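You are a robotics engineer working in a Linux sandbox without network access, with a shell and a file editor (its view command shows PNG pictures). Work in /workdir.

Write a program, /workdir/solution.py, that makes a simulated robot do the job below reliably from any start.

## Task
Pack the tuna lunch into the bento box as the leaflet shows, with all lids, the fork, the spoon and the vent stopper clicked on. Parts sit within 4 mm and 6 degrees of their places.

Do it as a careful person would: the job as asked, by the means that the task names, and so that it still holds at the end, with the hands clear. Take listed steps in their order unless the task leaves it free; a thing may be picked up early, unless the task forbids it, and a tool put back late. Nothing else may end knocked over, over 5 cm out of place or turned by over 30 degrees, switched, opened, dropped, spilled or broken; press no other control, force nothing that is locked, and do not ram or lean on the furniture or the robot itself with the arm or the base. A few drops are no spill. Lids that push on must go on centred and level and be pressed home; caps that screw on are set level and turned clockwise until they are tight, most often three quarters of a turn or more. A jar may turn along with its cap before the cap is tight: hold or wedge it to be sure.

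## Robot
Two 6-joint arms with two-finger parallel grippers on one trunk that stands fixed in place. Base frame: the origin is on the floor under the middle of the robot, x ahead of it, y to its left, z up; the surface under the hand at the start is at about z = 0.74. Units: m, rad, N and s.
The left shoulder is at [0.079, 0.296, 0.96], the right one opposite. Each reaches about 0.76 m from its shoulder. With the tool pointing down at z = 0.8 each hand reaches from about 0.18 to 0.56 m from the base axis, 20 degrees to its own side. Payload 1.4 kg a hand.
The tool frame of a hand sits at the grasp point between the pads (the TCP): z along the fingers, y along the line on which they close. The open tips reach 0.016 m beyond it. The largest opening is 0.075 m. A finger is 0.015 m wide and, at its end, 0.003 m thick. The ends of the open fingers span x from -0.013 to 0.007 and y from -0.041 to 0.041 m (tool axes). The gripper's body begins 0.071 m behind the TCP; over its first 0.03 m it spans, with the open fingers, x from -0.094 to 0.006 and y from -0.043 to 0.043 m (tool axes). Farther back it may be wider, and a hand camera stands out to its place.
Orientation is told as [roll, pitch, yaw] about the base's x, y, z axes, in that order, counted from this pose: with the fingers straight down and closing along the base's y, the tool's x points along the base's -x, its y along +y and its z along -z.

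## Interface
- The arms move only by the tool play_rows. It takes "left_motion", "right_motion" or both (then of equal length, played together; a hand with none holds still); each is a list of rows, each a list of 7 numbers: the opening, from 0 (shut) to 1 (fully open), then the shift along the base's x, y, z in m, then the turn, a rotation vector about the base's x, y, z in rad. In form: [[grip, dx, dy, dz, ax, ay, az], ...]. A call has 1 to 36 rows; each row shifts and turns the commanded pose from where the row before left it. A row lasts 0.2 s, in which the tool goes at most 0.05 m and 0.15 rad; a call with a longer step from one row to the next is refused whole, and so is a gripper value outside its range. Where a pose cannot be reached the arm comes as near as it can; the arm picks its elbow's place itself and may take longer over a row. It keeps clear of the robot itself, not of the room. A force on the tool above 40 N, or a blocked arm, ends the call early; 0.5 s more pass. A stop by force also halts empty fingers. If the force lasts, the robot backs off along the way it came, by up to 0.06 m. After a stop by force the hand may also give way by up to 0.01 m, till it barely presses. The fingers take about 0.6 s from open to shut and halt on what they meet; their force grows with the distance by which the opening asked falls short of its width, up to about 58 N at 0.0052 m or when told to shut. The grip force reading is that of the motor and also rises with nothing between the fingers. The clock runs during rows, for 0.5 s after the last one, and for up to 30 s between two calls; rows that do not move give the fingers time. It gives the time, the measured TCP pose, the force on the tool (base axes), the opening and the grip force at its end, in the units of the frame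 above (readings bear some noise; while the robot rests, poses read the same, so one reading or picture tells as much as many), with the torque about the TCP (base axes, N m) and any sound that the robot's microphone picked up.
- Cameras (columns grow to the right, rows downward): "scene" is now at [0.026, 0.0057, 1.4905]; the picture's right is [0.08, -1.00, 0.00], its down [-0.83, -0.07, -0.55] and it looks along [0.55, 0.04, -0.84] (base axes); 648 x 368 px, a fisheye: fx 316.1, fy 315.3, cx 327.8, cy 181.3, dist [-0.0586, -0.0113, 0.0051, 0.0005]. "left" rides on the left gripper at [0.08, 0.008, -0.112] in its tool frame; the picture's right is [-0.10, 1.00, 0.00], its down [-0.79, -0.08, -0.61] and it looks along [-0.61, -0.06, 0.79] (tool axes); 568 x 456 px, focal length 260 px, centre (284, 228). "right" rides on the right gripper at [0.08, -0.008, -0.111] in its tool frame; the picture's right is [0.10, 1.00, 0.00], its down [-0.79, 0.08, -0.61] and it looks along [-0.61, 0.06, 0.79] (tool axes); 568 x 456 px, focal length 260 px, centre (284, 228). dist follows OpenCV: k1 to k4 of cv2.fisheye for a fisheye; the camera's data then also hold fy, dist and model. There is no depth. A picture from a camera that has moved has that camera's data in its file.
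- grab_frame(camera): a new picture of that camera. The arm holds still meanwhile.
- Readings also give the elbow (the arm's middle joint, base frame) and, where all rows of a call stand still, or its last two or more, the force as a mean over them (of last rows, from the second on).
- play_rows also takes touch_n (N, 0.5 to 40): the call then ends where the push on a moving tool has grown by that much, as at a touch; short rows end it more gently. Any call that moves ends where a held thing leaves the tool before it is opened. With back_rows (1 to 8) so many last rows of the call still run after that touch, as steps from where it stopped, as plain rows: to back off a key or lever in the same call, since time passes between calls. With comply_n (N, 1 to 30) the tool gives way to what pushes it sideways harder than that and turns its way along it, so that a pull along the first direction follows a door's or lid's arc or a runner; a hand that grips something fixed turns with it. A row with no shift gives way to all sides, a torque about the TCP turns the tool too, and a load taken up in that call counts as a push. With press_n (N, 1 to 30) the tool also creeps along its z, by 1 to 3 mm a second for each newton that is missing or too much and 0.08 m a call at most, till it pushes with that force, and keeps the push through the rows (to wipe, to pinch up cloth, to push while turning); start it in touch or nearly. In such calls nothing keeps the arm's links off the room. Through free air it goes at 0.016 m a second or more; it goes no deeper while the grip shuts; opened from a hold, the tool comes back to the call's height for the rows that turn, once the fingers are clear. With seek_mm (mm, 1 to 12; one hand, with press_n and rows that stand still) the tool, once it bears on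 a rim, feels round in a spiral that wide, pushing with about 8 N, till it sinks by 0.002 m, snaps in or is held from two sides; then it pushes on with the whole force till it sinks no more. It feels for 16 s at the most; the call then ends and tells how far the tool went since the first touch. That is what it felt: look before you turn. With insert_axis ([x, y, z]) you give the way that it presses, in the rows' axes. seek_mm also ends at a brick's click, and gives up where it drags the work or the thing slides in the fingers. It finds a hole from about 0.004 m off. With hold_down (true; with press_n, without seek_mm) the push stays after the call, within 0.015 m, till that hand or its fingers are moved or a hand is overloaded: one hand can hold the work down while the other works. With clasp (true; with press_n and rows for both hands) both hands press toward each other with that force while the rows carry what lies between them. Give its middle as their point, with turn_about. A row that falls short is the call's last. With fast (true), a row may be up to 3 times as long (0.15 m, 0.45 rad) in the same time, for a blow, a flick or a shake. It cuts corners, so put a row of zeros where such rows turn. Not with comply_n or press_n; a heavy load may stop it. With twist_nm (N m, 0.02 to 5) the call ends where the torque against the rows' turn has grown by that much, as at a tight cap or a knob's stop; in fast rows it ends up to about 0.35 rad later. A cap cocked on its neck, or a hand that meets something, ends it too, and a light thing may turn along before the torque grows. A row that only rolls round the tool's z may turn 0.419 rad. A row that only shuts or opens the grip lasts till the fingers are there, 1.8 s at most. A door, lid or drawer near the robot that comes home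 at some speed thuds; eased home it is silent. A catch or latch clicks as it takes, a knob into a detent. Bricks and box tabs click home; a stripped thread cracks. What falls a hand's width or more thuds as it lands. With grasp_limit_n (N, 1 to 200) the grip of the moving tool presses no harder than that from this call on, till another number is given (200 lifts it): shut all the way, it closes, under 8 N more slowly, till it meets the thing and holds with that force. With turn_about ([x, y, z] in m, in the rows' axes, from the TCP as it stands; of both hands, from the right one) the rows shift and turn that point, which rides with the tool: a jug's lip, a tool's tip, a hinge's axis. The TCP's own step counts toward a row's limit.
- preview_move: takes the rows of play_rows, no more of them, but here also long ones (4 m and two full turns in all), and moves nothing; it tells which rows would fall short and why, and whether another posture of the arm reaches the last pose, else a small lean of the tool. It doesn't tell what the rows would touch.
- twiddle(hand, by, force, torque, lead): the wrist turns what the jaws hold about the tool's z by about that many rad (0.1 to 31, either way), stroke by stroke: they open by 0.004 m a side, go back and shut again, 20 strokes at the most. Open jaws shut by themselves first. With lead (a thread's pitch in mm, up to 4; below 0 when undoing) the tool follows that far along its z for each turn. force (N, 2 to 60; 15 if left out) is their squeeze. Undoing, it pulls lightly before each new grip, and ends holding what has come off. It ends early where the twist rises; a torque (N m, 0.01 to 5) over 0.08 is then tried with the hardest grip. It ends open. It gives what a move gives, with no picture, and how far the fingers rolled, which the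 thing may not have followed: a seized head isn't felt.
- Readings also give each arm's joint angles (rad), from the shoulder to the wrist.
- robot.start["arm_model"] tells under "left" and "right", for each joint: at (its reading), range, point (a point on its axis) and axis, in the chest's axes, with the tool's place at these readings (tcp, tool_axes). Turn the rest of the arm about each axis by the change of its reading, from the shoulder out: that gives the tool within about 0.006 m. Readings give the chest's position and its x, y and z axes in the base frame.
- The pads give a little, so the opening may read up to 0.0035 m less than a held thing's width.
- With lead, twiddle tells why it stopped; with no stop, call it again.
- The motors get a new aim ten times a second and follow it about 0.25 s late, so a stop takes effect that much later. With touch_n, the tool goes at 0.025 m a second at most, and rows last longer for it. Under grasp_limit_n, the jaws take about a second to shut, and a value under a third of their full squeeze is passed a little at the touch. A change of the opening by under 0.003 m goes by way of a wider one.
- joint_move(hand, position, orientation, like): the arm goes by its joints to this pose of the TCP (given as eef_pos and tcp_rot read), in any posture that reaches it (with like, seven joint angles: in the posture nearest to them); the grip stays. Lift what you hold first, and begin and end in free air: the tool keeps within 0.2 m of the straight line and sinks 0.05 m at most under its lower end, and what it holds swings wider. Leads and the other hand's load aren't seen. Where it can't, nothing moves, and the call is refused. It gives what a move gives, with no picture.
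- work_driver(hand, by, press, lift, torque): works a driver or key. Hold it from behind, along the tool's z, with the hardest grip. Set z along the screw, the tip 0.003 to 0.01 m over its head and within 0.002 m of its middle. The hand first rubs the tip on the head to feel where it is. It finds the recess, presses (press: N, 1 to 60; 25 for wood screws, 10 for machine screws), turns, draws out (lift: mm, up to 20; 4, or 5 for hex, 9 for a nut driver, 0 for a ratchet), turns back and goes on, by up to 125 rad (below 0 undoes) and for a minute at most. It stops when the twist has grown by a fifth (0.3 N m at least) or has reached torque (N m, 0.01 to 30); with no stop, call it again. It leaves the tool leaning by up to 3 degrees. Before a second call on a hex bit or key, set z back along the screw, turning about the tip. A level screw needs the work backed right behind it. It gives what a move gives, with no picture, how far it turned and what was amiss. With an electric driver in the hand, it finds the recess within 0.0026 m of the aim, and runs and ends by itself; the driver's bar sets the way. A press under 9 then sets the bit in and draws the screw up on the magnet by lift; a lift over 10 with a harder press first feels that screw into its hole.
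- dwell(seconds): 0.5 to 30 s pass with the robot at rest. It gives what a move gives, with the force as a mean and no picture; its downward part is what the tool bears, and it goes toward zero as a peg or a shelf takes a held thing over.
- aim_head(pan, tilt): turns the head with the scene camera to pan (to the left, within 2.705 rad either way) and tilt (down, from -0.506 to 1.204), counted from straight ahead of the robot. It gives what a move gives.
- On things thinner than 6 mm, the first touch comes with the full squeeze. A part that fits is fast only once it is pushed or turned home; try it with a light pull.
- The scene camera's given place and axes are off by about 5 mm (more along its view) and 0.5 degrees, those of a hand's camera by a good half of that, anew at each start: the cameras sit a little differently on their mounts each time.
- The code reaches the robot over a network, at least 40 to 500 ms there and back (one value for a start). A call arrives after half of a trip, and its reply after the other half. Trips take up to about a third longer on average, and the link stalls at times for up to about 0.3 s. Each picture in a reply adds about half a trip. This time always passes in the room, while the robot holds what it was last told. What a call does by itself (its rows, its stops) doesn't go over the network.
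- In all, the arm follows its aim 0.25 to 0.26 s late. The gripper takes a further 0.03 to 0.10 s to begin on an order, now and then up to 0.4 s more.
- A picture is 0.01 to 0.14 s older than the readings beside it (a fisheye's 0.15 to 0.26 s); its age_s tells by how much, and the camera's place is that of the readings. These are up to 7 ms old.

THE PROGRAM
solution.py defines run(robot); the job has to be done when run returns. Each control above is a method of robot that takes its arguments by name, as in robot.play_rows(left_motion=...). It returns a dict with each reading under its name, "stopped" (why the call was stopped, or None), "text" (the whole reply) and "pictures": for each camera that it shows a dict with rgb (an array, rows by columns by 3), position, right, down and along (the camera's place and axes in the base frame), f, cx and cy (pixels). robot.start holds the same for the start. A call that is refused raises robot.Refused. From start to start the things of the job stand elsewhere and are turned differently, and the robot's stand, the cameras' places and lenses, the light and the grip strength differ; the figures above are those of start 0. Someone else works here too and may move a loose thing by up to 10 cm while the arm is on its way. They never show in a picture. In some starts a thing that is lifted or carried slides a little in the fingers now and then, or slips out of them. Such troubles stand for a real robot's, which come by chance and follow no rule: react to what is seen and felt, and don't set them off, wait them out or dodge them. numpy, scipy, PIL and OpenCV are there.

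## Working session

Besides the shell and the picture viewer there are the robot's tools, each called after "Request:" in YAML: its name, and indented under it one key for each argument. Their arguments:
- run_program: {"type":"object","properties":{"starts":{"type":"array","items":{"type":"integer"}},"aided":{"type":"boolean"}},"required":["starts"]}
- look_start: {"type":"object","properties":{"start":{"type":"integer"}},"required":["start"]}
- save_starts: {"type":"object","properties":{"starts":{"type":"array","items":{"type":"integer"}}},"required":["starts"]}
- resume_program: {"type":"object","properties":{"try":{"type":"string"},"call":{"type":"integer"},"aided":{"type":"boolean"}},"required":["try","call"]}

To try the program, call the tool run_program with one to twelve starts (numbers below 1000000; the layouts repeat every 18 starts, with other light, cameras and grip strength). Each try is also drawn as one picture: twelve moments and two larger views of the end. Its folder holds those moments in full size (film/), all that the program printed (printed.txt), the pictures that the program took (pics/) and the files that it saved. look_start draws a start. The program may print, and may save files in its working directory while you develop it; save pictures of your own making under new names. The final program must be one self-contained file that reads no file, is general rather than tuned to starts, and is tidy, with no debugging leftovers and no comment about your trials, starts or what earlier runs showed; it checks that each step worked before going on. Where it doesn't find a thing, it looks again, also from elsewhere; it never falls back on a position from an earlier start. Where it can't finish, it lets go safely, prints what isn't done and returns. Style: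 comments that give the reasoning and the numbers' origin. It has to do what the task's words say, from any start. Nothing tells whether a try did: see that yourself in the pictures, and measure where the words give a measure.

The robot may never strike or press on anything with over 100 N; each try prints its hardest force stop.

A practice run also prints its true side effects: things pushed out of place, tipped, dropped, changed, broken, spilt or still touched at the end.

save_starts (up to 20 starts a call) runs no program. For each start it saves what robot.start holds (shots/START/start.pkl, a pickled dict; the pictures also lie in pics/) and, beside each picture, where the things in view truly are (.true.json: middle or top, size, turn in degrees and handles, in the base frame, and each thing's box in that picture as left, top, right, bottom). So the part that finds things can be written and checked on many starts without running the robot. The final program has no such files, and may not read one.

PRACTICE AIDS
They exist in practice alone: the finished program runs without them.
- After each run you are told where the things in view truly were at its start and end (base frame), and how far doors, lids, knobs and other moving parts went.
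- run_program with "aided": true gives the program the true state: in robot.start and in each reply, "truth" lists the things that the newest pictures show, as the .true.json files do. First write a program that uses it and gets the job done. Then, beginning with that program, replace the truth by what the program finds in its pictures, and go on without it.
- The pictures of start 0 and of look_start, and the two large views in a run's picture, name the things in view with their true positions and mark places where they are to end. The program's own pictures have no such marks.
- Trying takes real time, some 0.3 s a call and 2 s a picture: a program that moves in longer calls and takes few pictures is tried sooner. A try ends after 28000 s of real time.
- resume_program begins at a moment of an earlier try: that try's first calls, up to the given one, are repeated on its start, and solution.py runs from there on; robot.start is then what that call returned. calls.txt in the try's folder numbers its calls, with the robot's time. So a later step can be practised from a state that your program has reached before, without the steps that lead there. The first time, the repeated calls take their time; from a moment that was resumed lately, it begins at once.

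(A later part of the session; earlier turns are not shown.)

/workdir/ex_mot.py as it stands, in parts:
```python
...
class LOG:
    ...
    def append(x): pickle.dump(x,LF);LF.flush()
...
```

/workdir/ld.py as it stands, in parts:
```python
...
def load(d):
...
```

```bash
cd /workdir; cat src/g_plan.py src/i_eyes.py
```

```text
# ---------------------------------------------------------------- planning the way of one part to its seat

FROM, SEAT, PUT_DOWN, HAND_OVER = range(4)
Leg = collections.namedtuple("Leg", "hand grasp kind pose opening short")


class Route:
    """Finds the best grasps to take a part to its seat.

    One hand often can't do it alone, as the wrist's roll and the reach are limited. The part is
    then put down on a bare spot and taken anew; dividers, which can't stand, change hands in the
    air. Reach is worked out for all stops at once, collisions only for ways that look best.
    """

    STOPOVER = 1.6  # the cost of one more grasp; a lean of 45 degrees costs about 0.45

    def __init__(self, belief, ground, name, shunned=()):
        self.belief, self.ground, self.name, self.shunned = belief, ground, name, shunned
        self.shape, self.width, self.seat = SHAPES[name], HOLDS[name].width * MM, SEATS[name]
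        self.things = [(SHAPES[n], belief.pose(n)) for n in belief.parent if n != name]
        self.now = belief.pose(name)
        self.holder = belief.parent[name] if belief.parent[name] in HANDS else None
        self.grasps, self.doubts = grasps(name)
        if self.holder:
            self.grasps = np.r_[self.grasps, [inv(self.now) @ belief.pose(self.holder)]]
            self.doubts = np.r_[self.doubts, 0]
        self.spins = [flat(yaw=2 * np.pi * k / self.seat.turns) for k in range(self.seat.turns)]

    def find(self):
        """The legs of the best way: from the pick (unless it is held) to the seat. None if there is none."""
        goal = self.belief.pose(self.seat.base) @ self.seat.pose
        stops = [(FROM, [(self.now @ spin, 0.0) for spin in self.spins]), (SEAT, [(goal @ s, 0.0) for s in self.spins])]
        cost, legs = self._best(stops)
        if cost > self.STOPOVER + 0.6:
            stops += self._stopovers()
            cost, legs = self._best(stops)
        if legs is None and not self.holder:
            stops[0] = (FROM, self._askew())
            cost, legs = self._best(stops)
        self.cost = cost
        return legs

    def _askew(self):
        """At the edge of the reach the fingers may come in turned; the part falls into line as they shut."""
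        about = apply(self.now, self.shape.middle)
        axis = self.now[:3, 0 if self.name in DIVIDERS else 2]
        return [(twist(np.r_[0, 0, 0, axis * angle * DEG], about) @ self.now @ spin, abs(angle) / 10)
                for angle in range(-30, 31, 5) for spin in self.spins]

    def _stopovers(self):
        yaws, name = np.arange(24) * np.pi / 12, self.name
        if name in DIVIDERS:
            return [(HAND_OVER, [(flat(x, y, TABLE + 0.16, yaw), 0.0)])
                    for x in (0.3, 0.38, 0.46) for y in (-0.08, 0.0, 0.08) for yaw in yaws]
        if name == "lid":  # it is too large for the table, but lies well across the box's rim
            box = self.belief.pose("box")
            return [(PUT_DOWN, [(box @ flat(0, 0, SHAPES["box"].high[2], yaw), 0.2 * abs(np.cos(yaw)))])
                    for yaw in yaws if abs(np.sin(yaw)) > 0.4]
        ways = [[(stance(name), 0.0)]]
        if tilt_of(self.now) > 50 * DEG and len(stances(name)) > 1:
            # Let go with a small lean, it falls upright. Only the stopper may be laid on its side.
            lean = (12 if name == "stopper" else 25) * DEG
            ways[0] += [(stance(name, s * lean * k / 2), 0.3 * k) for s in (-1, 1) for k in (1, 2)]
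            if name == "stopper":
                ways += [[(stance(name, np.pi / 2 + a * DEG), abs(a) / 20) for a in (-10, 0, 10)]] * 24
        free, stops = self.ground.free_spots(self.things), []
        outline = self.shape.solids[0].edges[::3, :3] if len(self.shape.solids) == 1 else self.shape.corners
        for spot in self._spots(free):
            for k, way in enumerate(ways):
                for yaw in yaws[:24 // self.seat.turns] if k == 0 else yaws[k - 1:k]:
                    T = flat(*spot, yaw)
                    room = self.ground.at(free, apply(T, np.vstack([outline, outline / 2]))).min()
                    if room > 0.005:
                        spins = self.spins if k == 0 else self.spins[:1]
                        stops.append((PUT_DOWN, [(T @ spin @ lie, cost + 0.5 * np.exp(-room / 0.012))
                                                 for spin in spins for lie, cost in way]))
        return stops

    def _spots(self, free):
        """The roomiest point of each 45 mm square, nearest first to where the part has to pass."""
        spots, size = [], 15
        for i, j in itertools.product(range(30, 150, size), range(130, 470, size)):
            cell = np.unravel_index(np.argmax(np.minimum(free[i:i + size, j:j + size], 0.08)), (size, size))
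            if free[i + cell[0], j + cell[1]] > self.width / 2 + 0.005:
                spot = self.ground.points[i + cell[0], j + cell[1]]
                spots.append(np.r_[spot[:2], self.ground.height(spot)])
        side = 0.0 if self.name not in ("spoon", "fork", "stopper") else 0.2
        return sorted(spots, key=lambda p: norm((p[:2] - [0.3, side]) * [0.7, 1]))[:8 if self.name == "stopper" else 30]

    def _reach_costs(self, hand, poses, kinds):
        """Costs (grasps x poses) from the joints' room and the tilt, infinite where it plainly can't be done."""
        tools = poses[None] @ self.grasps[:, None]
        costs = np.full(tools.shape[:2], np.inf, np.float32)
        k = np.nonzero(tools[..., 2, 2] < 0.1)
        for lift in (0.0, 1.0):
            raised = tools[k]
            raised[:, 2, 3] += lift * np.array([0.03, self.seat.entry + 0.015, 0.02, 0.0])[kinds[k[1]]]
            room = self.belief.reach(hand, raised)[1]
            costs[k] = np.where(room > 0.03, np.maximum(0.7 * np.exp(-room / 0.1), costs[k] if lift else 0), np.inf)
            k = tuple(index[room > 0.03] for index in k)
        tools = tools[k]
        hull = gripper(self.width + 0.008).hull @ tools[:, :3, :3].transpose(0, 2, 1) + tools[:, None, :3, 3]
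        near = robot_clearance(hull).min(1)
        costs[k] += np.where((hull[..., 2].min(1) > TABLE - 0.003) & (near > 0.004),
                             np.clip(1 - near / 0.03, 0, 1) + 0.3 * np.abs(tools[:, 2, 1]), np.inf)
        for other, tool, cost in self.shunned:  # tries that went wrong
            if other == hand:
                costs[k] += cost * (np.abs(tools - tool)[:, :3, :3].max((1, 2)) < 0.45) * (
                    norm((tools - tool)[:, :3, 3]) < 0.03)
        return costs

    def _collision_cost(self, hand, grasp, T, kind):
        """What the surroundings add to a stop's cost; how wide the fingers may open; how far above it to let go."""
        tool = T @ self.grasps[grasp]
        if kind == HAND_OVER:
            return 0.0, self.width + 0.017, 0
        reading = self.belief.reading_for(hand, tool)
        hull = gripper(self.width + 0.008).points
        if self.belief.kinematics[hand].angles(reading)[1] < 0.02 or robot_clearance(apply(reading, hull)).min() < 0.002:
            return np.inf, 0, 0
        itself = [(self.shape, self.now if kind == FROM else T)]
        # Where the hand has no room, a part may be let go when it is half way down its guides.
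        lifts = np.array([0, 0.25, 0.5]) * self.seat.entry if kind == SEAT and self.seat.entry > 0.02 else (0,)
        best = np.inf, 0, 0
        for lift, margin in itertools.product(lifts, (2.5 * MM, 1.5 * MM) if kind == SEAT else (9 * MM, 6 * MM, 4 * MM)):
            opening, raised = min(self.width + 2 * margin, WIDEST), shifted(tool, UP * lift)
            hand_shape = gripper(opening)
            corners = apply(raised, hand_shape.corners)
            above = corners[:, 2] - self.ground.height(corners)
            tips = hand_shape.corners[:, 2] > 0.01
            if kind != SEAT:
                # Where the part itself lies, the map may not know the height.
                above = np.minimum(above, corners[:, 2] - apply(T, self.shape.corners)[:, 2].min() + 0.002 + tips * 0.002)
            gap = min(hand_shape.clearance(raised, self.things), (above + tips * 0.006).min(), above.min() * 8 + 0.004)
            own = hand_shape.clearance(tool, itself) if kind == FROM else margin
            if gap > 0.5 * MM and own > 1.5 * MM:
                cost = np.clip(1 - gap / 0.008, 0, 1) ** 2 + 40 * lift + np.clip(
                    1 - min(own, margin) / (2.5 * MM if kind == SEAT else 8 * MM), 0, 1)
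                best = min(best, (cost, opening, lift))
                if gap > 0.005:
                    break
        return best

    def _best(self, stops):
        kinds = np.array([kind for kind, _ in stops])
        first = np.cumsum([0] + [len(variants) for _, variants in stops])
        poses = np.array([T for _, variants in stops for T, _ in variants])
        extra = np.float32([cost for _, variants in stops for _, cost in variants])
        costs = np.array([self._reach_costs(hand, poses, np.repeat(kinds, np.diff(first))) for hand in HANDS])
        costs += extra + np.float32(self.doubts)[:, None] / 2
        if self.holder:
            costs[:, :, :first[1]] = np.inf
            costs[1 - HANDS.index(self.holder), -1] = np.inf
        best = np.minimum.reduceat(costs, first[:-1], axis=2)
        pairs, openings = self._pairs() if HAND_OVER in kinds else None, {}
        for _ in range(600):
            cost, path = self._cheapest(best, kinds, pairs)
            if path is None:
                break
            path = [(h, g, n, first[n] + np.argmin(costs[h, g, first[n]:first[n + 1]])) for h, g, n in path]
            if all(step in openings for step in path):
                return cost, [Leg(HANDS[h], self.grasps[g], kinds[n], poses[m], *openings[h, g, n, m])
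                              for h, g, n, m in path]
            for h, g, n, m in set(path) - set(openings):
                more, *openings[h, g, n, m] = self._collision_cost(HANDS[h], g, poses[m], kinds[n])
                costs[h, g, m] += more
                best[h, g, n] = costs[h, g, first[n]:first[n + 1]].min()
        return np.inf, None

    def _pairs(self):
        pairs = shared_holds(self.name)
        if not self.holder:
            return pairs
        like = np.argmin(norm((self.grasps[:-1] - self.grasps[-1])[:, :3].reshape(-1, 12) * ([1, 1, 1, 15] * 3)))
        pairs = np.pad(pairs, (0, 1), constant_values=np.inf)
        pairs[-1, :-1] = pairs[like, :-1]
        return pairs

    def _cheapest(self, best, kinds, pairs):
        """Shortest path over (hand, grasp, stop). values[k]: the cost to finish with k more grasps."""
        values, onward = [best[:, :, SEAT]], []
        for _ in range(3 if len(kinds) > 2 else 0):
            taken = best[:, :-1 if self.holder else None, 2:] + values[-1][:, :-1 if self.holder else None, None]
            if pairs is None:
                rest = np.broadcast_to(taken.min((0, 1)), best[:, :, 2:].shape)
            else:
                rest = np.array([(pairs[:, live, None] + taken[1 - h, live]).min(1, initial=np.inf) for h in (0, 1)
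                                 for live in [np.flatnonzero(np.isfinite(taken[1 - h]).any(1))]])
            onward.append((taken, best[:, :, 2:] + rest + self.STOPOVER))
            values.append(onward[-1][1].min(2))
        begin = best[:, :, FROM].copy()
        if self.holder:
            begin[HANDS.index(self.holder), -1] = 0
        totals = np.array(values) + begin
        if np.isinf(totals.min()):
            return np.inf, None
        level, h, g = np.unravel_index(np.argmin(totals), totals.shape)
        path = [] if self.holder else [(h, g, FROM)]
        for taken, given in onward[:level][::-1]:
            n = np.argmin(given[h, g])
            path.append((h, g, n + 2))
            if pairs is None:
                h, g = np.unravel_index(np.argmin(taken[:, :, n]), taken.shape[:2])
            else:
                h, g = 1 - h, np.argmin(pairs[g, :taken.shape[1]] + taken[1 - h, :, n])
            path.append((h, g, n + 2))
        return totals.min(), path + [(h, g, SEAT)]


# ---------------------------------------------------------------- keeping track of the parts

# Parts that look alike from afar, and those whose two ends differ only in details.
LOOKALIKES = {a: b for pair in [("spoon", "fork"), *[(p, p + " lid") for p in POTS]] for a, b in (pair, pair[::-1])}
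TWO_ENDED = ("box", "lid", "long divider", "spoon", "fork")
# The plainest things are sought first and then blanked out, so that the harder ones can't be mistaken for them.
SEARCH_ORDER = ["box", "lid", "ice pack", "tub lid", "crackers", *[p + " lid" for p in POTS], *POTS,
                "spoon", "fork", "long divider", "tub", "short divider", "stopper"]


def leeway(name, shift, tilt, yaw):
    """A covariance in the part's own axes. A round part's turn about its axis can't be seen, so it is held."""
    return spread(shift, [tilt, tilt, 1e-3 if turns_of(name) == ROUND else yaw])


class Eyes:
    """Finds parts from afar by their silhouettes, and measures them closely by their edges."""

    GOOD = 0.3  # share of a shape's edges that a right fit finds: 0.4 to 0.75; wrong ones stay near 0.2

    def __init__(self, robot, belief, arms):
        self.robot, self.belief, self.arms, self.ground = robot, belief, arms, Ground()
        self.tints = {camera: colour_cast(picture) for camera, picture in robot.start["pictures"].items()}
        self.sure, self.wrong = set(), collections.defaultdict(list)
        for hand in HANDS:
            # The fingers in the first picture show how the camera sits on its mount.
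            belief.shape[hand] = finger_shape(round(arms[hand].gap / MM, 1))
            fit = Fit(View(robot.start["pictures"][hand], self.tints[hand]), belief.shape[hand],
                      *belief.covariance((hand, "camera"), hand))
            if fit.score > self.GOOD:
                belief.observe((hand, "camera"), hand, fit.T, fit.information * 0.1)

    def picture(self, camera):
        view = View(self.robot.grab_frame(camera=camera)["pictures"][camera], self.tints[camera])
        if camera == "scene":
            self.belief.head = view.given
        else:
            self.belief.note_reading(camera, view.given @ inv(self.belief.mount[camera]))
            self.belief.note_posture(camera)
        return view

    def search(self, camera):
        """Take a picture and seek all parts whose place isn't known."""
        view, belief = self.picture(camera), self.belief
        search = Search(view, belief.pose((camera, "camera")))
        self.ground.update(view, search.camera)
        for name in belief.parent:
            search.erase(SHAPES[name], belief.pose(name))
        for name in SEARCH_ORDER:
            if name not in belief.parent:
                score, T = search.find(name, stances(name)[:1], self.wrong[name])
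                trace("search", camera, name, score, T)
                if score > 0.25:
                    search.erase(SHAPES[name], T)
                    self._start(name, T)

    def _start(self, name, T):
        if name == "box":  # it stands flat on the table, which is what levels the whole estimate
            self.belief.put(name, SHAPES[name], flat(*T[:2, 3], TABLE, yaw_of(T)), leeway(name, [0.008, 0.008, 5e-4], 0.002, 0.04))
        elif name in DIVIDERS:
            self.belief.put(name, SHAPES[name], T, spread([0.01, 0.01, 0.005], [0.05, 0.02, 0.05]))
        else:  # it may lie on a board's edge, leaning by 20 degrees or so
            tilt = 0.04 if name in ("lid", "spoon", "fork") else 0.17
            self.belief.put(name, SHAPES[name], T, leeway(name, [0.01, 0.01, 0.006], tilt, 0.1))

    def lose(self, name, wrong=False):
        if wrong:
            self.wrong[name].append(self.belief.pose(name)[:3, 3])
        self.belief.forget(name)
        self.sure.discard(name)

    def look(self, hand, *wanted):
        """Take a picture with a hand's camera and measure what it shows. True if all wanted parts are seen."""
        view, belief, seen = self.picture(hand), self.belief, set()
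        camera = inv(belief.pose((hand, "camera")))
        spare = []
        for name in set(belief.parent) - {"box", *wanted}:
            points = apply(camera @ belief.pose(name), SHAPES[name].corners)
            if name not in self.sure and view.holds(view.project(points)).all() and norm(points.mean(0)) < 0.3:
                spare.append((norm(points.mean(0)), name))
        names = ["box"] * ("box" not in wanted and "box" in self.sure and "lid" not in wanted)
        for name in [*names, *wanted, *[name for _, name in sorted(spare)[:3]]]:
            if name in belief.parent:
                if self._track(view, hand, name, name in wanted) if name in self.sure else self._identify(view, hand, name):
                    seen.add(name)
        self.ground.update(view, belief.pose((hand, "camera")))
        trace_look(self, view, hand, wanted, seen)
        return seen >= set(wanted)

    def _hiders(self, hand, *without):
        """The fingers and all other parts, in the frame of a hand's camera."""
        belief = self.belief
        camera = inv(belief.pose((hand, "camera")))
        return [(SHAPES[n], camera @ belief.pose(n)) for n in belief.parent if n not in without] + [
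            (finger_shape(round(self.arms[hand].gap / MM)), camera @ belief.pose(hand))]

    def _take(self, hand, name, fit):
        # Neighbouring edge points share their errors, and the model itself is good to 0.3 mm only.
        error = np.linalg.inv(fit.information * 0.15 + np.eye(6) * 1e-3) + spread(0.3 * MM, 0.002)
        if turns_of(name) == ROUND:
            error[3:, 3:] += np.outer(fit.T[:3, 2], fit.T[:3, 2]) * 10
        self.belief.observe((hand, "camera"), name, fit.T, np.linalg.inv(error))

    def _track(self, view, hand, name, wanted):
        """Measure a part that is known already. If it has shifted, blame the part and not the arm."""
        belief, hiders = self.belief, self._hiders(hand, name)
        T, covariance = belief.covariance((hand, "camera"), name)
        fit = Fit(view, SHAPES[name], T, covariance + spread(0.5 * MM, 0.002), hiders)
        trace("track", name, fit.score, fit.length, getattr(fit, "surprise", 0))
        if fit.length < (0.01 if wanted else 0.15):
            return False
        if fit.score < self.GOOD + 0.08 or fit.surprise > 3.5:
            held = belief.parent[name] in HANDS
            slack = (leeway(name, 0.005, 0.12, 0.06) if held else
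                     leeway(name, [0.006, 0.006, 0], 0, 0.05) if name == "box" else leeway(name, 0.005, 0.05, 0.1))
            axes = np.kron(np.eye(2), T[:3, :3])
            other = Fit(view, SHAPES[name], T, covariance + axes @ slack @ axes.T, hiders)
            trace("again", name, other.score, other.length)
            if other.score > max(fit.score + 0.06 * (fit.surprise < 3.5) - 0.02, self.GOOD):
                belief.loosen(name, slack)
                fit = other
        if fit.score > self.GOOD:
            self._take(hand, name, fit)
        return fit.score > self.GOOD

    def _identify(self, view, hand, name):
        """First close look at a part: which of two lookalikes is it, which way up and which way round?"""
        belief, twin = self.belief, LOOKALIKES.get(name)
        camera, guess = belief.pose((hand, "camera")), belief.pose(name)
        search, hiders = Search(view, camera), self._hiders(hand, name)
        covariance = belief.covariance((hand, "camera"), name)[1]
        place = apply(guess, SHAPES[name].middle * [0, 0, 1])
        level = max(apply(guess, SHAPES[name].corners)[:, 2].min(), TABLE)

        def tried(kind, ways):
            guesses = [flat(*place[:2], level, yaw) @ way for way, yaw in ways]
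            if SHAPES[kind].radius < 0.07:
                guesses = [T for _, T in sorted((search.match(SHAPES[kind], T, 22) for T in guesses), key=lambda t: -t[0])[:3]]
            return [(kind, T, Fit(view, SHAPES[kind], inv(camera) @ T, covariance, hiders)) for T in guesses]

        yaws = [yaw_of(guess) + k * np.pi for k in range(1 + (name in TWO_ENDED))]
        options = [o for kind in (name, twin) if kind and kind not in self.sure for o in tried(kind, [(stance(kind), y) for y in yaws])]
        for way in stances(name)[1:]:
            if name == "stopper" or max(o[2].score for o in options) < 0.45:
                options += tried(name, [(way, k * np.pi / 6) for k in range(12 if abs(way[2, 2]) < 0.5 else 1)])
        kind, T, fit = max(options, key=lambda o: o[2].score)
        trace("identify", name, [(o[0][-4:], round(o[1][2, 2]), round(o[2].score, 3), round(o[2].length, 2)) for o in options])
        if fit.score < self.GOOD:
            return False
        if kind != name:
            if kind in belief.parent:
                self._start(name, belief.pose(kind))
            else:
                self.lose(name)
        self._start(kind, T)
        self._take(hand, kind, fit)
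        self.sure.add(kind)
        self.rest_on_ground(kind)
        return kind == name

    def rest_on_ground(self, name):
        """A part that seems to stand about level on the table or a board does so exactly."""
        T = self.belief.pose(name)
        level = TABLE + 0.01 * (T[2, 3] > TABLE + 0.005)
        if name not in ("box", "spoon", "fork", *DIVIDERS) and tilt_of(T) < 3.5 * DEG:
            known = abs(T[2, 3] - level) < 0.003 and abs(self.ground.height(T[:3, 3]) - level) < 0.005
            self.belief.observe(None, name, flat(*T[:2, 3], level, yaw_of(T)), np.diag([0, 0, known / 1e-3, 100, 100, 0]) ** 2)
```

```bash
cd /workdir; wc runs/008_start3/trace.txt; cut -c1-230 runs/008_start3/trace.txt | head -120
```

```text
  186  2140 10371 runs/008_start3/trace.txt
4 search scene box 0.946 <[424.8  48.8 745. ] [ 0.  0. 86.]>
4 search scene lid 0.766 <[373.7 469.8 745. ] [  0.   0. 103.]>
4 search scene ice pack 0.855 <[ 634.5 -217.2  745. ] [ 0.  0. 22.]>
4 search scene tub lid 0.861 <[ 501.9 -266.   745. ] [  0.   0. 165.]>
4 search scene crackers 0.535 <[ 558.4 -368.6  745. ] [ 0.  0. 37.]>
4 search scene mayonnaise pot lid 0.716 <[245.9  26.7 745. ] [0. 0. 0.]>
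4 search scene celery pot lid 0.784 <[ 299.5 -354.2  745. ] [0. 0. 0.]>
4 search scene onion pot lid 0.822 <[ 305.4 -131.5  745. ] [0. 0. 4.]>
4 search scene mayonnaise pot 0.546 <[ 307.  -263.1  745. ] [0. 0. 0.]>
4 search scene celery pot 0.678 <[ 364.9 -440.9  745. ] [0. 0. 6.]>
4 search scene onion pot 0.731 <[ 465.1 -437.6  745. ] [ 0.  0. -6.]>
4 search scene spoon 0.838 <[478.9 247.2 745. ] [0. 0. 2.]>
4 search scene fork 0.755 <[325.2 243.8 745. ] [0. 0. 2.]>
4 search scene long divider 0.843 <[399.5 291.6 745. ] [0. 0. 2.]>
4 search scene tub 0.747 <[ 490.5 -154.5  745. ] [ 0.  0. 90.]>
4 search scene short divider 0.807 <[532.6 439.3 745. ] [ 0.  0. 92.]>
4 search scene stopper 0.000 None
6 identify box ((box 1 0.248 5.020) (box 1 0.480 5.200))
6 look left pic 2 (box) 
6 calibrate left True
8 track box 0.518 4.297 2.574
8 look left pic 3 (box) 
8 calibrate left True
10 track box 0.489 5.176 1.654
10 look left pic 4 (box) 
10 calibrate left True
13 track box 0.469 4.810 1.606
13 look right pic 5 (box) 
13 calibrate right True
15 track box 0.446 4.969 1.762
15 look right pic 6 (box) 
15 calibrate right True
17 track box 0.418 4.732 3.046
17 look right pic 7 (box) 
17 calibrate right True
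17 ===== long divider sim 50 real 67 cpu 7
17 route long divider 0.069 ((left 0 15 [396 291 790] 21 0) (left 1 15 [419  57 788] 8 0.000))
20 track box 0.561 0.784 1.220
20 identify long divider ((ider 1 0.725 0.840) (ider 1 0.578 1.030))
20 look left pic 8 (long divider) 
20 route long divider 0.070 ((left 0 15 [396 292 794] 21 0) (left 1 15 [418  57 788] 8 0.000))
22 track box 0.387 1.837 2.028
22 track long divider 0.767 0.694 1.069
22 identify spoon ((poon 1 0.630 0.210) (poon 1 0.380 0.200) (fork 1 0.651 0.200) (fork 1 0.338 0.410))
22 look left pic 9 (long divider) 
24 gap long divider 0.002 <[ 9.4 -0.3 43.9] [-179.8  -15.   179.9]>
24 route long divider 0.001 ((left 1 15 [419  56 788] 8 0.000))
26 track box 0.472 3.543 0.917
26 track long divider 0.715 0.308 0.653
26 look left pic 10 (box long divider) 
28 aimed True [ 0.3  0.  64.2  0.1 -0.1 -0.4]
30 track box 0.455 3.527 0.537
30 track long divider 0.723 0.308 0.624
30 identify mayonnaise pot lid (( lid 1 0.760 0.230) ( pot 1 0.174 0.380))
30 look left pic 11 (box long divider) 
34 aimed True [-0.4 -0.9 63.8 -0.1  0.1  0.1]
35 down 54.095 [-0.1  1.2 56.7  0.   0.1  0.1] [-0.6  0.3  0. ]
36 down 45.717 [ 0.7  1.6 48.6  0.1 -0.  -0. ] [-0.3 -1.1  0.6]
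37 down 37.642 [ 0.6  0.9 41.5  0.1 -0.2  0. ] [-0.1  0.5 -0.3]
38 wiggled [ 0.9  0.2 38.5  0.3 -0.1 -0.2] [-2.9  1.9 -1. ]
39 down 18.491 [ 0.8 -0.  21.4 -0.   0.  -0.2] [ 1.  -0.3 -0.7]
40 down 1.351 [ 0.5  0.3  3.3  0.   0.1 -0.1] [-0.1 -1.2  0.4]
41 down -3.000 [ 1.9  0.2  1.3  0.  -0.4 -0.2] [-1.2 -0.5  2. ]
44 track box 0.425 3.428 1.043
44 track long divider 0.649 0.649 0.647
44 look left pic 12 (long divider) 
44 seated long divider [ 1.9  0.3  1.5 -0.2 -0.6 -0.1]
44 ===== short divider sim 101 real 131 cpu 11
44 route short divider 0.078 ((left 0 15 [533 436 790] 21 0) (left 1 15 [462  20 788] 8 0.000))
46 track box 0.000 0.000 0
46 identify short divider ((ider 1 0.642 0.440))
46 look left pic 13 (short divider) 
46 route short divider 0.087 ((left 0 15 [536 441 794] 21 0) (left 1 15 [462  20 788] 8 0.000))
48 track box 0.000 0.000 0
48 track short divider 0.601 0.444 1.450
48 look left pic 14 (short divider) 
49 reply left stopped in row 2 (left hand): the force on the tool changed by as much as was asked; the commanded pose now lies on the row's line, as far along as th
50 reply left stopped in row 1 (left hand): the force on the tool changed by as much as was asked; the commanded pose now lies on the row's line, as far along as th
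51 reply left stopped in row 1 (left hand): the force on the tool changed by as much as was asked; the commanded pose now lies on the row's line, as far along as th
51 TROUBLE short divider the fingers met something
51 route short divider 0.170 ((left 0 15 [534 446 795] 21 0) (left 1 15 [463  20 788] 8 0.000))
53 track box 0.575 0.100 0.850
53 track short divider 0.770 0.444 1.015
53 look left pic 15 (short divider) 
55 reply left stopped in row 1 (left hand): the force on the tool changed by as much as was asked; the commanded pose now lies on the row's line, as far along as th
55 TROUBLE short divider the fingers met something
55 route short divider 0.787 ((left 0 15 [534 440 794] 21 0) (left 1 15 [463  20 788] 8 0.000))
57 track box 0.000 0.000 0
57 track short divider 0.632 0.444 0.895
57 look left pic 16 (short divider) 
59 reply left stopped in row 3 (left hand): the force on the tool changed by as much as was asked; the commanded pose now lies on the row's line, as far along as th
60 reply left stopped in row 1 (left hand): the force on the tool changed by as much as was asked; the commanded pose now lies on the row's line, as far along as th
60 TROUBLE short divider the fingers met something
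60 ===== ice pack sim 135 real 173 cpu 13
60 route ice pack 1.333 ((right 0 30 [ 629 -219  766] 72 0) (right 1 30 [470  91 763] 59 0.011))
63 track box 0.000 0.000 0
63 identify ice pack ((pack 1 0.739 0.390))
63 look right pic 17 (ice pack) 
63 route ice pack 1.338 ((right 0 30 [ 640 -217  760] 72 0) (right 1 30 [470  91 763] 59 0.011))
65 track box 0.000 0.000 0
65 track ice pack 0.726 0.388 0.751
65 look right pic 18 (ice pack) 
67 reply right stopped in row 1 (right hand): the force on the tool changed by as much as was asked; the commanded pose now lies on the row's line, as far along as t
67 TROUBLE ice pack the fingers met something
67 route ice pack 2.041 ((right 0 30 [ 641 -218  760] 72 0) (right 1 30 [470  91 763] 59 0.011))
69 track box 0.000 0.000 0
69 track ice pack 0.728 0.388 0.458
69 look right pic 19 (ice pack) 
70 reply right stopped in row 2 (right hand): the force on the tool changed by as much as was asked; the commanded pose now lies on the row's line, as far along as t
71 reply right stopped in row 1 (right hand): the force on the tool changed by as much as was asked; the commanded pose now lies on the row's line, as far along as t
71 TROUBLE ice pack the fingers met something
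71 route ice pack 2.741 ((right 0 30 [ 641 -218  760] 72 0) (right 1 30 [470  91 763] 59 0.011))
73 track box 0.000 0.000 0
73 track ice pack 0.730 0.388 0.938
73 look right pic 20 (ice pack) 
77 reply right stopped in row 2 (right hand): the force on the tool changed by as much as was asked; the commanded pose now lies on the row's line, as far along as t
78 reply right stopped in row 1 (right hand): the force on the tool changed by as much as was asked; the commanded pose now lies on the row's line, as far along as t
78 TROUBLE ice pack the fingers met something
78 ===== tub sim 166 real 203 cpu 17
78 route tub 0.295 ((right 0 30 [ 491 -160  774] 72 0) (right 1 30 [470  91 787] 59 0))
```

```bash
cd /workdir; cut -c1-200 runs/008_start3/trace.txt | tail -n +121; cat > lg.py <<'E'
import pickle,sys,numpy as np
def recs(run):
    f=open('/workdir/runs/%s/log.pkl'%run,'rb');o=[]
    while 1:
        try:o.append(pickle.load(f))
        except EOFError:return o
if __name__=='__main__':
    import glob
    run=glob.glob('/workdir/runs/'+sys.argv[1]+'*')[0].split('/')[-1]
    a,b=int(sys.argv[2]),int(sys.argv[3]);n=int(sys.argv[4]) if len(sys.argv)>4 else 0
    np.set_printoptions(linewidth=200,suppress=True,precision=1)
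    for k,args,r in recs(run):
        if k in('look','start'):continue
        n+=1
        if a<=n<=b and k=='play_rows':
            h='left' if 'left_motion' in args else 'right';rows=np.array(args[h+'_motion'])
            print(n,h[0],len(rows),'sum',rows[:,1:4].sum(0)*1000,{x:y for x,y in args.items() if 'motion' not in x},'pos',np.array(r[h+'_eef_pos'])*1000,'F',r[h+'_contact_force'],'gap %.1f'%(r[h+'_finger_gap']*1000),r[h+'_grip_force'],'t',r['time_s'],(r['stopped'] or '')[:30])
E
python lg.py 008 45 80
```

```text
80 track box 0.511 2.188 2.724
80 identify tub ((tub 1 0.627 0.710))
80 look right pic 21 (tub) 
80 route tub 0.301 ((right 0 30 [ 493 -154  779] 72 0) (right 1 30 [472  94 787] 59 0))
82 track box 0.525 1.763 1.655
82 track tub 0.650 0.707 0.811
82 look right pic 22 (tub) 
86 gap tub 0.054 <[ 6.6 -0.8 25.6] [-179.9  -29.8  179.8]>
86 route tub 0.200 ((right 1 30 [472  93 784] 59 0))
88 track box 0.433 1.719 1.211
88 track tub 0.534 0.659 1.968
88 look right pic 23 (box tub) 
92 aimed True [ 0.5 -0.4 34.9  0.1 -0.1  0. ]
94 track box 0.346 1.571 2.871
94 again box 0.387 1.607
94 track tub 0.571 0.656 1.045
94 look right pic 24 (box tub) 
98 aimed True [ 0.2  0.5 11.1 -0.1 -0.1  0.1]
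99 down 1.500 [-0.8  1.2  1.5  0.2  0.1 -0.1] [ 0.6  0.2 -0.6]
102 track box 0.407 1.796 2.190
102 track tub 0.201 0.687 1.171
102 again tub 0.578 0.682
102 look right pic 25 (tub) 
102 seated tub [  0.7   0.2 -13.7   0.2  -0.9   0.4]
102 ===== tub lid sim 199 real 246 cpu 19
102 route tub lid 2.270 ((right 0 30 [ 496 -263  764] 67 0) (right 1 30 [472  97 787] 64 0))
104 track box 0.000 0.000 0
104 identify tub lid (( lid 1 0.678 0.490))
104 look right pic 26 (tub lid) 
104 route tub lid 0.595 ((right 0 30 [ 501 -260  767] 75 0) (right 1 30 [472  97 787] 64 0))
106 track box 0.000 0.000 0
106 track tub lid 0.767 0.397 0.759
106 identify crackers ((kers 1 0.607 0.240))
106 look right pic 27 (tub lid) 
110 gap tub lid 0.058 <[ 4.9 -0.5 19.5] [180.   30.    0.2]>
110 route tub lid 0.275 ((right 1 30 [473  97 788] 64 0))
112 track box 0.403 1.519 0.789
112 track tub 0.434 0.344 0.786
112 track tub lid 0.759 0.370 2.400
112 look right pic 28 (tub tub lid) 
116 aimed True [-0.7  0.2 31.7  0.   0.  -0. ]
118 track box 0.343 1.586 1.640
118 again box 0.342 1.565
118 track tub 0.373 0.236 1.834
118 again tub 0.453 0.233
118 track tub lid 0.803 0.367 0.250
118 look right pic 29 (tub tub lid) 
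121 aimed True [ 0.4 -0.2 13.  -0.  -0.1 -0.1]
122 down 3.000 [-0.8  1.   7.4  0.1  0.3  0.1] [-2.9 -2.   0.5]
123 wiggled [-1.4  1.   5.9  0.2  0.4  0.2] [3.4 3.6 0.8]
124 pressed 8 0 [ 0.1 -0.3  3.   0.2  0.1 -0. ] [-1.9 -1.4  9.5]
125 pressed 16 0 [ 1.2 -1.3  1.  -0.1 -0.4 -0.2] [-1.5 -0.4 16.8]
126 reply right heard: snap / stops so far: 1 / stopped in row 5 (right hand): the arm was blocked; the commanded pose is now the measured one
126 pressed 24 0 [-1.9 -0.6 -9.  -0.2  0.2 -0.1] [ 4.9  3.9 -0.7]
127 reply right stops so far: 1
127 pressed 32 0 [  8.5  -5.  -13.3   0.4  -1.3   0.2] [ 9.1  8.4 11.6]
128 reply right stops so far: 1
129 reply right stops so far: 1
130 reply right right hand out of reach, approached as far as the arm can: row 5 (row 5: the arm is stretched; short by 0.007 m and 0.0 rad) / stops so far: 1
131 track box 0.597 0.051 1.516
131 track tub lid 0.014 0.134 0.105
131 again tub lid 0.016 0.131
131 look right pic 30 (tub lid) MISSING
131 seated tub lid [-38.4  28.2  43.8   6.9   8.4   1.1]
132 reply right right hand out of reach, approached as far as the arm can: row 27 (row 27: joint 4 at its end (1 is at the shoulder); short by 0.02 m and 0.105 rad) /
132 END sim 254 real 332 cpu 24
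45 l 24 sum [102.2 381.   27.5] {} pos [524.1 429.5 864.6] F [-4.2, -2.8, -0.6] gap 74.7 0.1 t 106.8 
47 l 15 sum [  9.9  10.8 -34.2] {} pos [533.2 440.2 831. ] F [-0.1, 0.0, 0.0] gap 21.4 0.1 t 110.7 
49 l 7 sum [  0.9  -1.1 -34.1] {'touch_n': 8} pos [531.5 442.  827.6] F [0.9, 0.1, 0.1] gap 21.4 0.0 t 112.0 stopped in row 2 (left hand): 
50 l 7 sum [  1.2  -2.1 -33.8] {'touch_n': 8} pos [530.8 442.  824.9] F [-0.7, 0.7, -0.4] gap 21.4 0.2 t 113.1 stopped in row 1 (left hand): 
51 l 6 sum [  1.8  -2.5 -30.9] {'touch_n': 8} pos [530.9 442.3 823.7] F [1.7, 0.1, -0.2] gap 21.4 0.0 t 114.1 stopped in row 1 (left hand): 
52 l 33 sum [-1.   5.7  6.2] {} pos [531.2 448.5 836.9] F [-0.8, -0.3, 0.8] gap 21.4 0.1 t 121.5 
54 l 2 sum [ 3.1 -4.2 -2.5] {} pos [532.4 445.8 832.3] F [0.0, 0.6, 1.1] gap 21.4 0.1 t 122.8 
55 l 8 sum [ -0.   -1.9 -37.2] {'touch_n': 8} pos [532.  445.6 831.2] F [-0.1, -0.9, 0.2] gap 21.4 0.1 t 123.8 stopped in row 1 (left hand): 
56 l 32 sum [-1.4 -5.4 -1.4] {} pos [532.5 438.2 834.1] F [0.7, 0.0, 0.3] gap 21.4 0.1 t 131.4 
58 l 2 sum [ 0.1  0.9 -0.2] {} pos [532.2 439.7 831.7] F [4.1, 0.1, 0.8] gap 21.4 0.1 t 132.7 
59 l 8 sum [  0.9   0.3 -36.7] {'touch_n': 8} pos [531.9 439.4 829.6] F [-2.5, -0.8, -0.2] gap 21.4 0.0 t 133.8 stopped in row 3 (left hand): 
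60 l 7 sum [  1.    0.2 -36.7] {'touch_n': 8} pos [531.9 438.3 828.5] F [4.4, 1.8, -1.0] gap 21.4 0.0 t 134.9 stopped in row 1 (left hand): 
61 l 21 sum [-414.   139.7  150.9] {} pos [118.2 580.6 979.9] F [0.1, -0.4, -0.3] gap 50.4 0.1 t 140.4 
62 r 20 sum [ 383.5  166.8 -168.9] {} pos [ 589.1 -238.   836.2] F [-2.9, -0.9, 0.8] gap 75.0 0.0 t 145.0 
64 r 10 sum [ 45.3  18.8 -54.4] {} pos [ 637.1 -220.2  782.7] F [0.8, -0.2, 0.8] gap 71.9 0.1 t 148.6 
66 r 2 sum [0.8 1.1 3.9] {} pos [ 636.4 -219.4  781.4] F [0.7, 0.0, 0.5] gap 71.9 0.1 t 149.8 
67 r 5 sum [ -1.3   0.4 -26.5] {'touch_n': 8} pos [ 636.  -219.4  779.8] F [-1.5, 0.1, 0.3] gap 71.9 0.1 t 150.8 stopped in row 1 (right hand):
68 r 12 sum [-1.   0.2 -0.9] {} pos [ 635.2 -218.2  782.6] F [-0.1, 0.0, 1.5] gap 71.9 0.0 t 154.5 
70 r 5 sum [  0.8  -1.2 -23.9] {'touch_n': 8} pos [ 634.8 -217.7  781.2] F [3.3, 0.4, 0.1] gap 71.9 0.1 t 155.8 stopped in row 2 (right hand):
71 r 5 sum [  1.   -1.9 -23.8] {'touch_n': 8} pos [ 634.8 -218.1  780.8] F [0.0, 0.1, 0.0] gap 71.9 0.1 t 156.7 stopped in row 1 (right hand):
72 r 12 sum [ 0.9 -0.6  0.1] {} pos [ 635.8 -218.   787.7] F [-1.0, -0.6, 1.4] gap 71.9 0.2 t 160.9 
74 r 2 sum [ 0.4 -1.7 -4.1] {} pos [ 634.3 -219.1  778.2] F [-3.5, -1.3, 0.2] gap 71.9 0.1 t 162.2 
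75 r 2 sum [ 3.1 -1.4  7.5] {} pos [ 636.4 -219.5  780. ] F [3.0, 1.0, -0.8] gap 71.9 0.0 t 163.2 
76 r 2 sum [-0.5 -2.3  2. ] {} pos [ 637.1 -222.1  780.9] F [-0.1, 0.5, -1.3] gap 71.9 0.0 t 164.2 
77 r 5 sum [ -0.8   1.  -26.2] {'touch_n': 8} pos [ 639.  -220.9  783. ] F [-3.2, -0.4, 0.3] gap 71.9 0.0 t 165.2 stopped in row 2 (right hand):
78 r 5 sum [ -0.9   2.2 -24.5] {'touch_n': 8} pos [ 639.  -222.   782.1] F [1.4, 0.9, -0.1] gap 71.9 0.0 t 166.0 stopped in row 1 (right hand):
79 r 18 sum [-152.3   20.7   60.1] {} pos [ 485.9 -205.2  842.2] F [2.3, -0.7, 0.2] gap 75.1 0.1 t 170.4 
```

```bash
cd /workdir; python lg.py 008 119 132; ls runs/008_start3 runs/008_start3/pics | head -60; tail -c 1500 runs/008_start3/printed.txt; python - <<'E'
from lg import *
R=[r for r in recs('008_start3') if r[0] not in('look','start')]
print(R[125][2]['text'])
E
```

```text
119 r 2 sum [ 1.3 -0.8  2.7] {} pos [471.9  87.9 809.3] F [0.3, 0.6, -0.2] gap 58.0 31.1 t 227.9 
120 r 2 sum [-0.1 -1.  -1.2] {} pos [471.   85.2 803.9] F [1.2, 0.7, 1.2] gap 58.0 30.7 t 228.9 
121 r 2 sum [-0.1  1.   1.2] {} pos [471.6  86.4 806.5] F [-5.0, -3.4, -1.0] gap 58.0 31.3 t 229.9 
122 r 5 sum [ -0.3   0.9 -12.1] {} pos [472.9  87.8 800.9] F [-2.9, -2.0, 0.5] gap 58.0 31.0 t 231.5 
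123 r 19 sum [ 0.8 -0.6  0.5] {} pos [472.9  88.4 799.4] F [3.4, 3.6, 0.8] gap 58.0 30.8 t 236.0 
124 r 5 sum [-21.  -24.6 -47.4] {} pos [471.7  87.1 796.6] F [-1.9, -1.4, 9.5] gap 58.0 31.1 t 237.6 
125 r 5 sum [-22.7 -26.2 -37.3] {} pos [470.6  86.2 794.5] F [-1.5, -0.4, 16.8] gap 58.0 30.9 t 239.2 
126 r 5 sum [-25.9 -28.3 -33.5] {} pos [471.4  89.8 784.6] F [4.9, 3.9, -0.7] gap 58.2 32.4 t 241.3 stopped in row 5 (right hand):
127 r 6 sum [-52.7 -58.4 -58.2] {} pos [465.7  80.9 780.1] F [9.1, 8.4, 11.6] gap 58.2 32.0 t 243.2 
128 r 7 sum [ 91.3 103.4 130.8] {} pos [498.6 121.3 836.3] F [1.3, 1.0, -0.9] gap 58.2 32.1 t 245.2 
129 r 2 sum [0. 0. 0.] {} pos [502.7 125.1 841.8] F [0.0, 0.3, -0.3] gap 63.5 0.1 t 246.4 
130 r 9 sum [ 36.2  43.4 100.6] {} pos [542.8 169.3 940.3] F [-4.2, -3.7, 1.1] gap 63.5 0.1 t 248.0 
132 r 31 sum [-333.8 -507.5  112.9] {} pos [ 225.4 -347.  1038.6] F [0.3, 1.6, -3.5] gap 50.2 0.0 t 254.3 
runs/008_start3:
calls.txt
ck_102.pkl
ck_17.pkl
ck_44.pkl
ck_60.pkl
ck_78.pkl
film
film.png
log.pkl
pics
printed.txt
solution.py
trace.txt

runs/008_start3/pics:
000_left.json
000_left.png
000_right.json
000_right.png
000_scene.json
000_scene.png
005_scene.json
005_scene.png
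008_left.json
008_left.png
010_left.json
010_left.png
013_left.json
013_left.png
018_right.json
018_right.png
020_right.json
020_right.png
023_right.json
023_right.png
028_left.json
028_left.png
030_left.json
030_left.png
036_left.json
036_left.png
040_left.json
040_left.png
058_left.json
058_left.png
061_left.json
061_left.png
063_left.json
063_left.png
070_left.json
070_left.png
075_left.json
075_left.png
082_right.json
082_right.png
085_right.json
085_right.png
089_right.json
089_right.png
short divider the fingers met something
short divider the fingers met something
short divider the fingers met something
ice pack the fingers met something
ice pack the fingers met something
ice pack the fingers met something
time_s: 241.3
left_eef_pos: [0.1187, 0.581, 0.9798]
left_tcp_rot: [0.007, 0.002, 1.353]
left_contact_force: [-0.3, -1.2, -1.0]
left_mean force: [0.08, -0.21, 0.09]
left_torque: [-0.01, 0.03, -0.02]
left_finger_gap: 0.0504
left_grip_force: 0.0
left_joint angles: [-1.361, 0.227, 0.0, 1.574, 1.344, 1.578, -0.007]
left_elbow: [0.0756, 0.3768, 1.2166]
right_eef_pos: [0.4714, 0.0898, 0.7846]
right_tcp_rot: [0.082, -0.569, 1.424]
right_contact_force: [4.9, 3.9, -0.7]
right_mean force: [0.68, 0.88, 22.44]
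right_torque: [0.15, -0.05, 0.04]
right_finger_gap: 0.0582
right_grip_force: 32.4
right_joint angles: [0.679, 1.152, 0.0, 0.864, 0.744, 1.133, -0.682]
right_elbow: [0.2639, -0.1369, 1.0687]
right joints allow a turn about the tool's z of: [2.793, -1.396]
chest position: [-0.0001, -0.0, 0.9598]
chest axes: [[1.0, 0.0, 0.0], [0.0, 1.0, 0.0], [0.0, 0.0, 1.0]]
head pan, tilt: [-0.002, 1.051]
heard: snap
stops so far: 1
stopped in row 5 (right hand): the arm was blocked; the commanded pose is now the measured one
```

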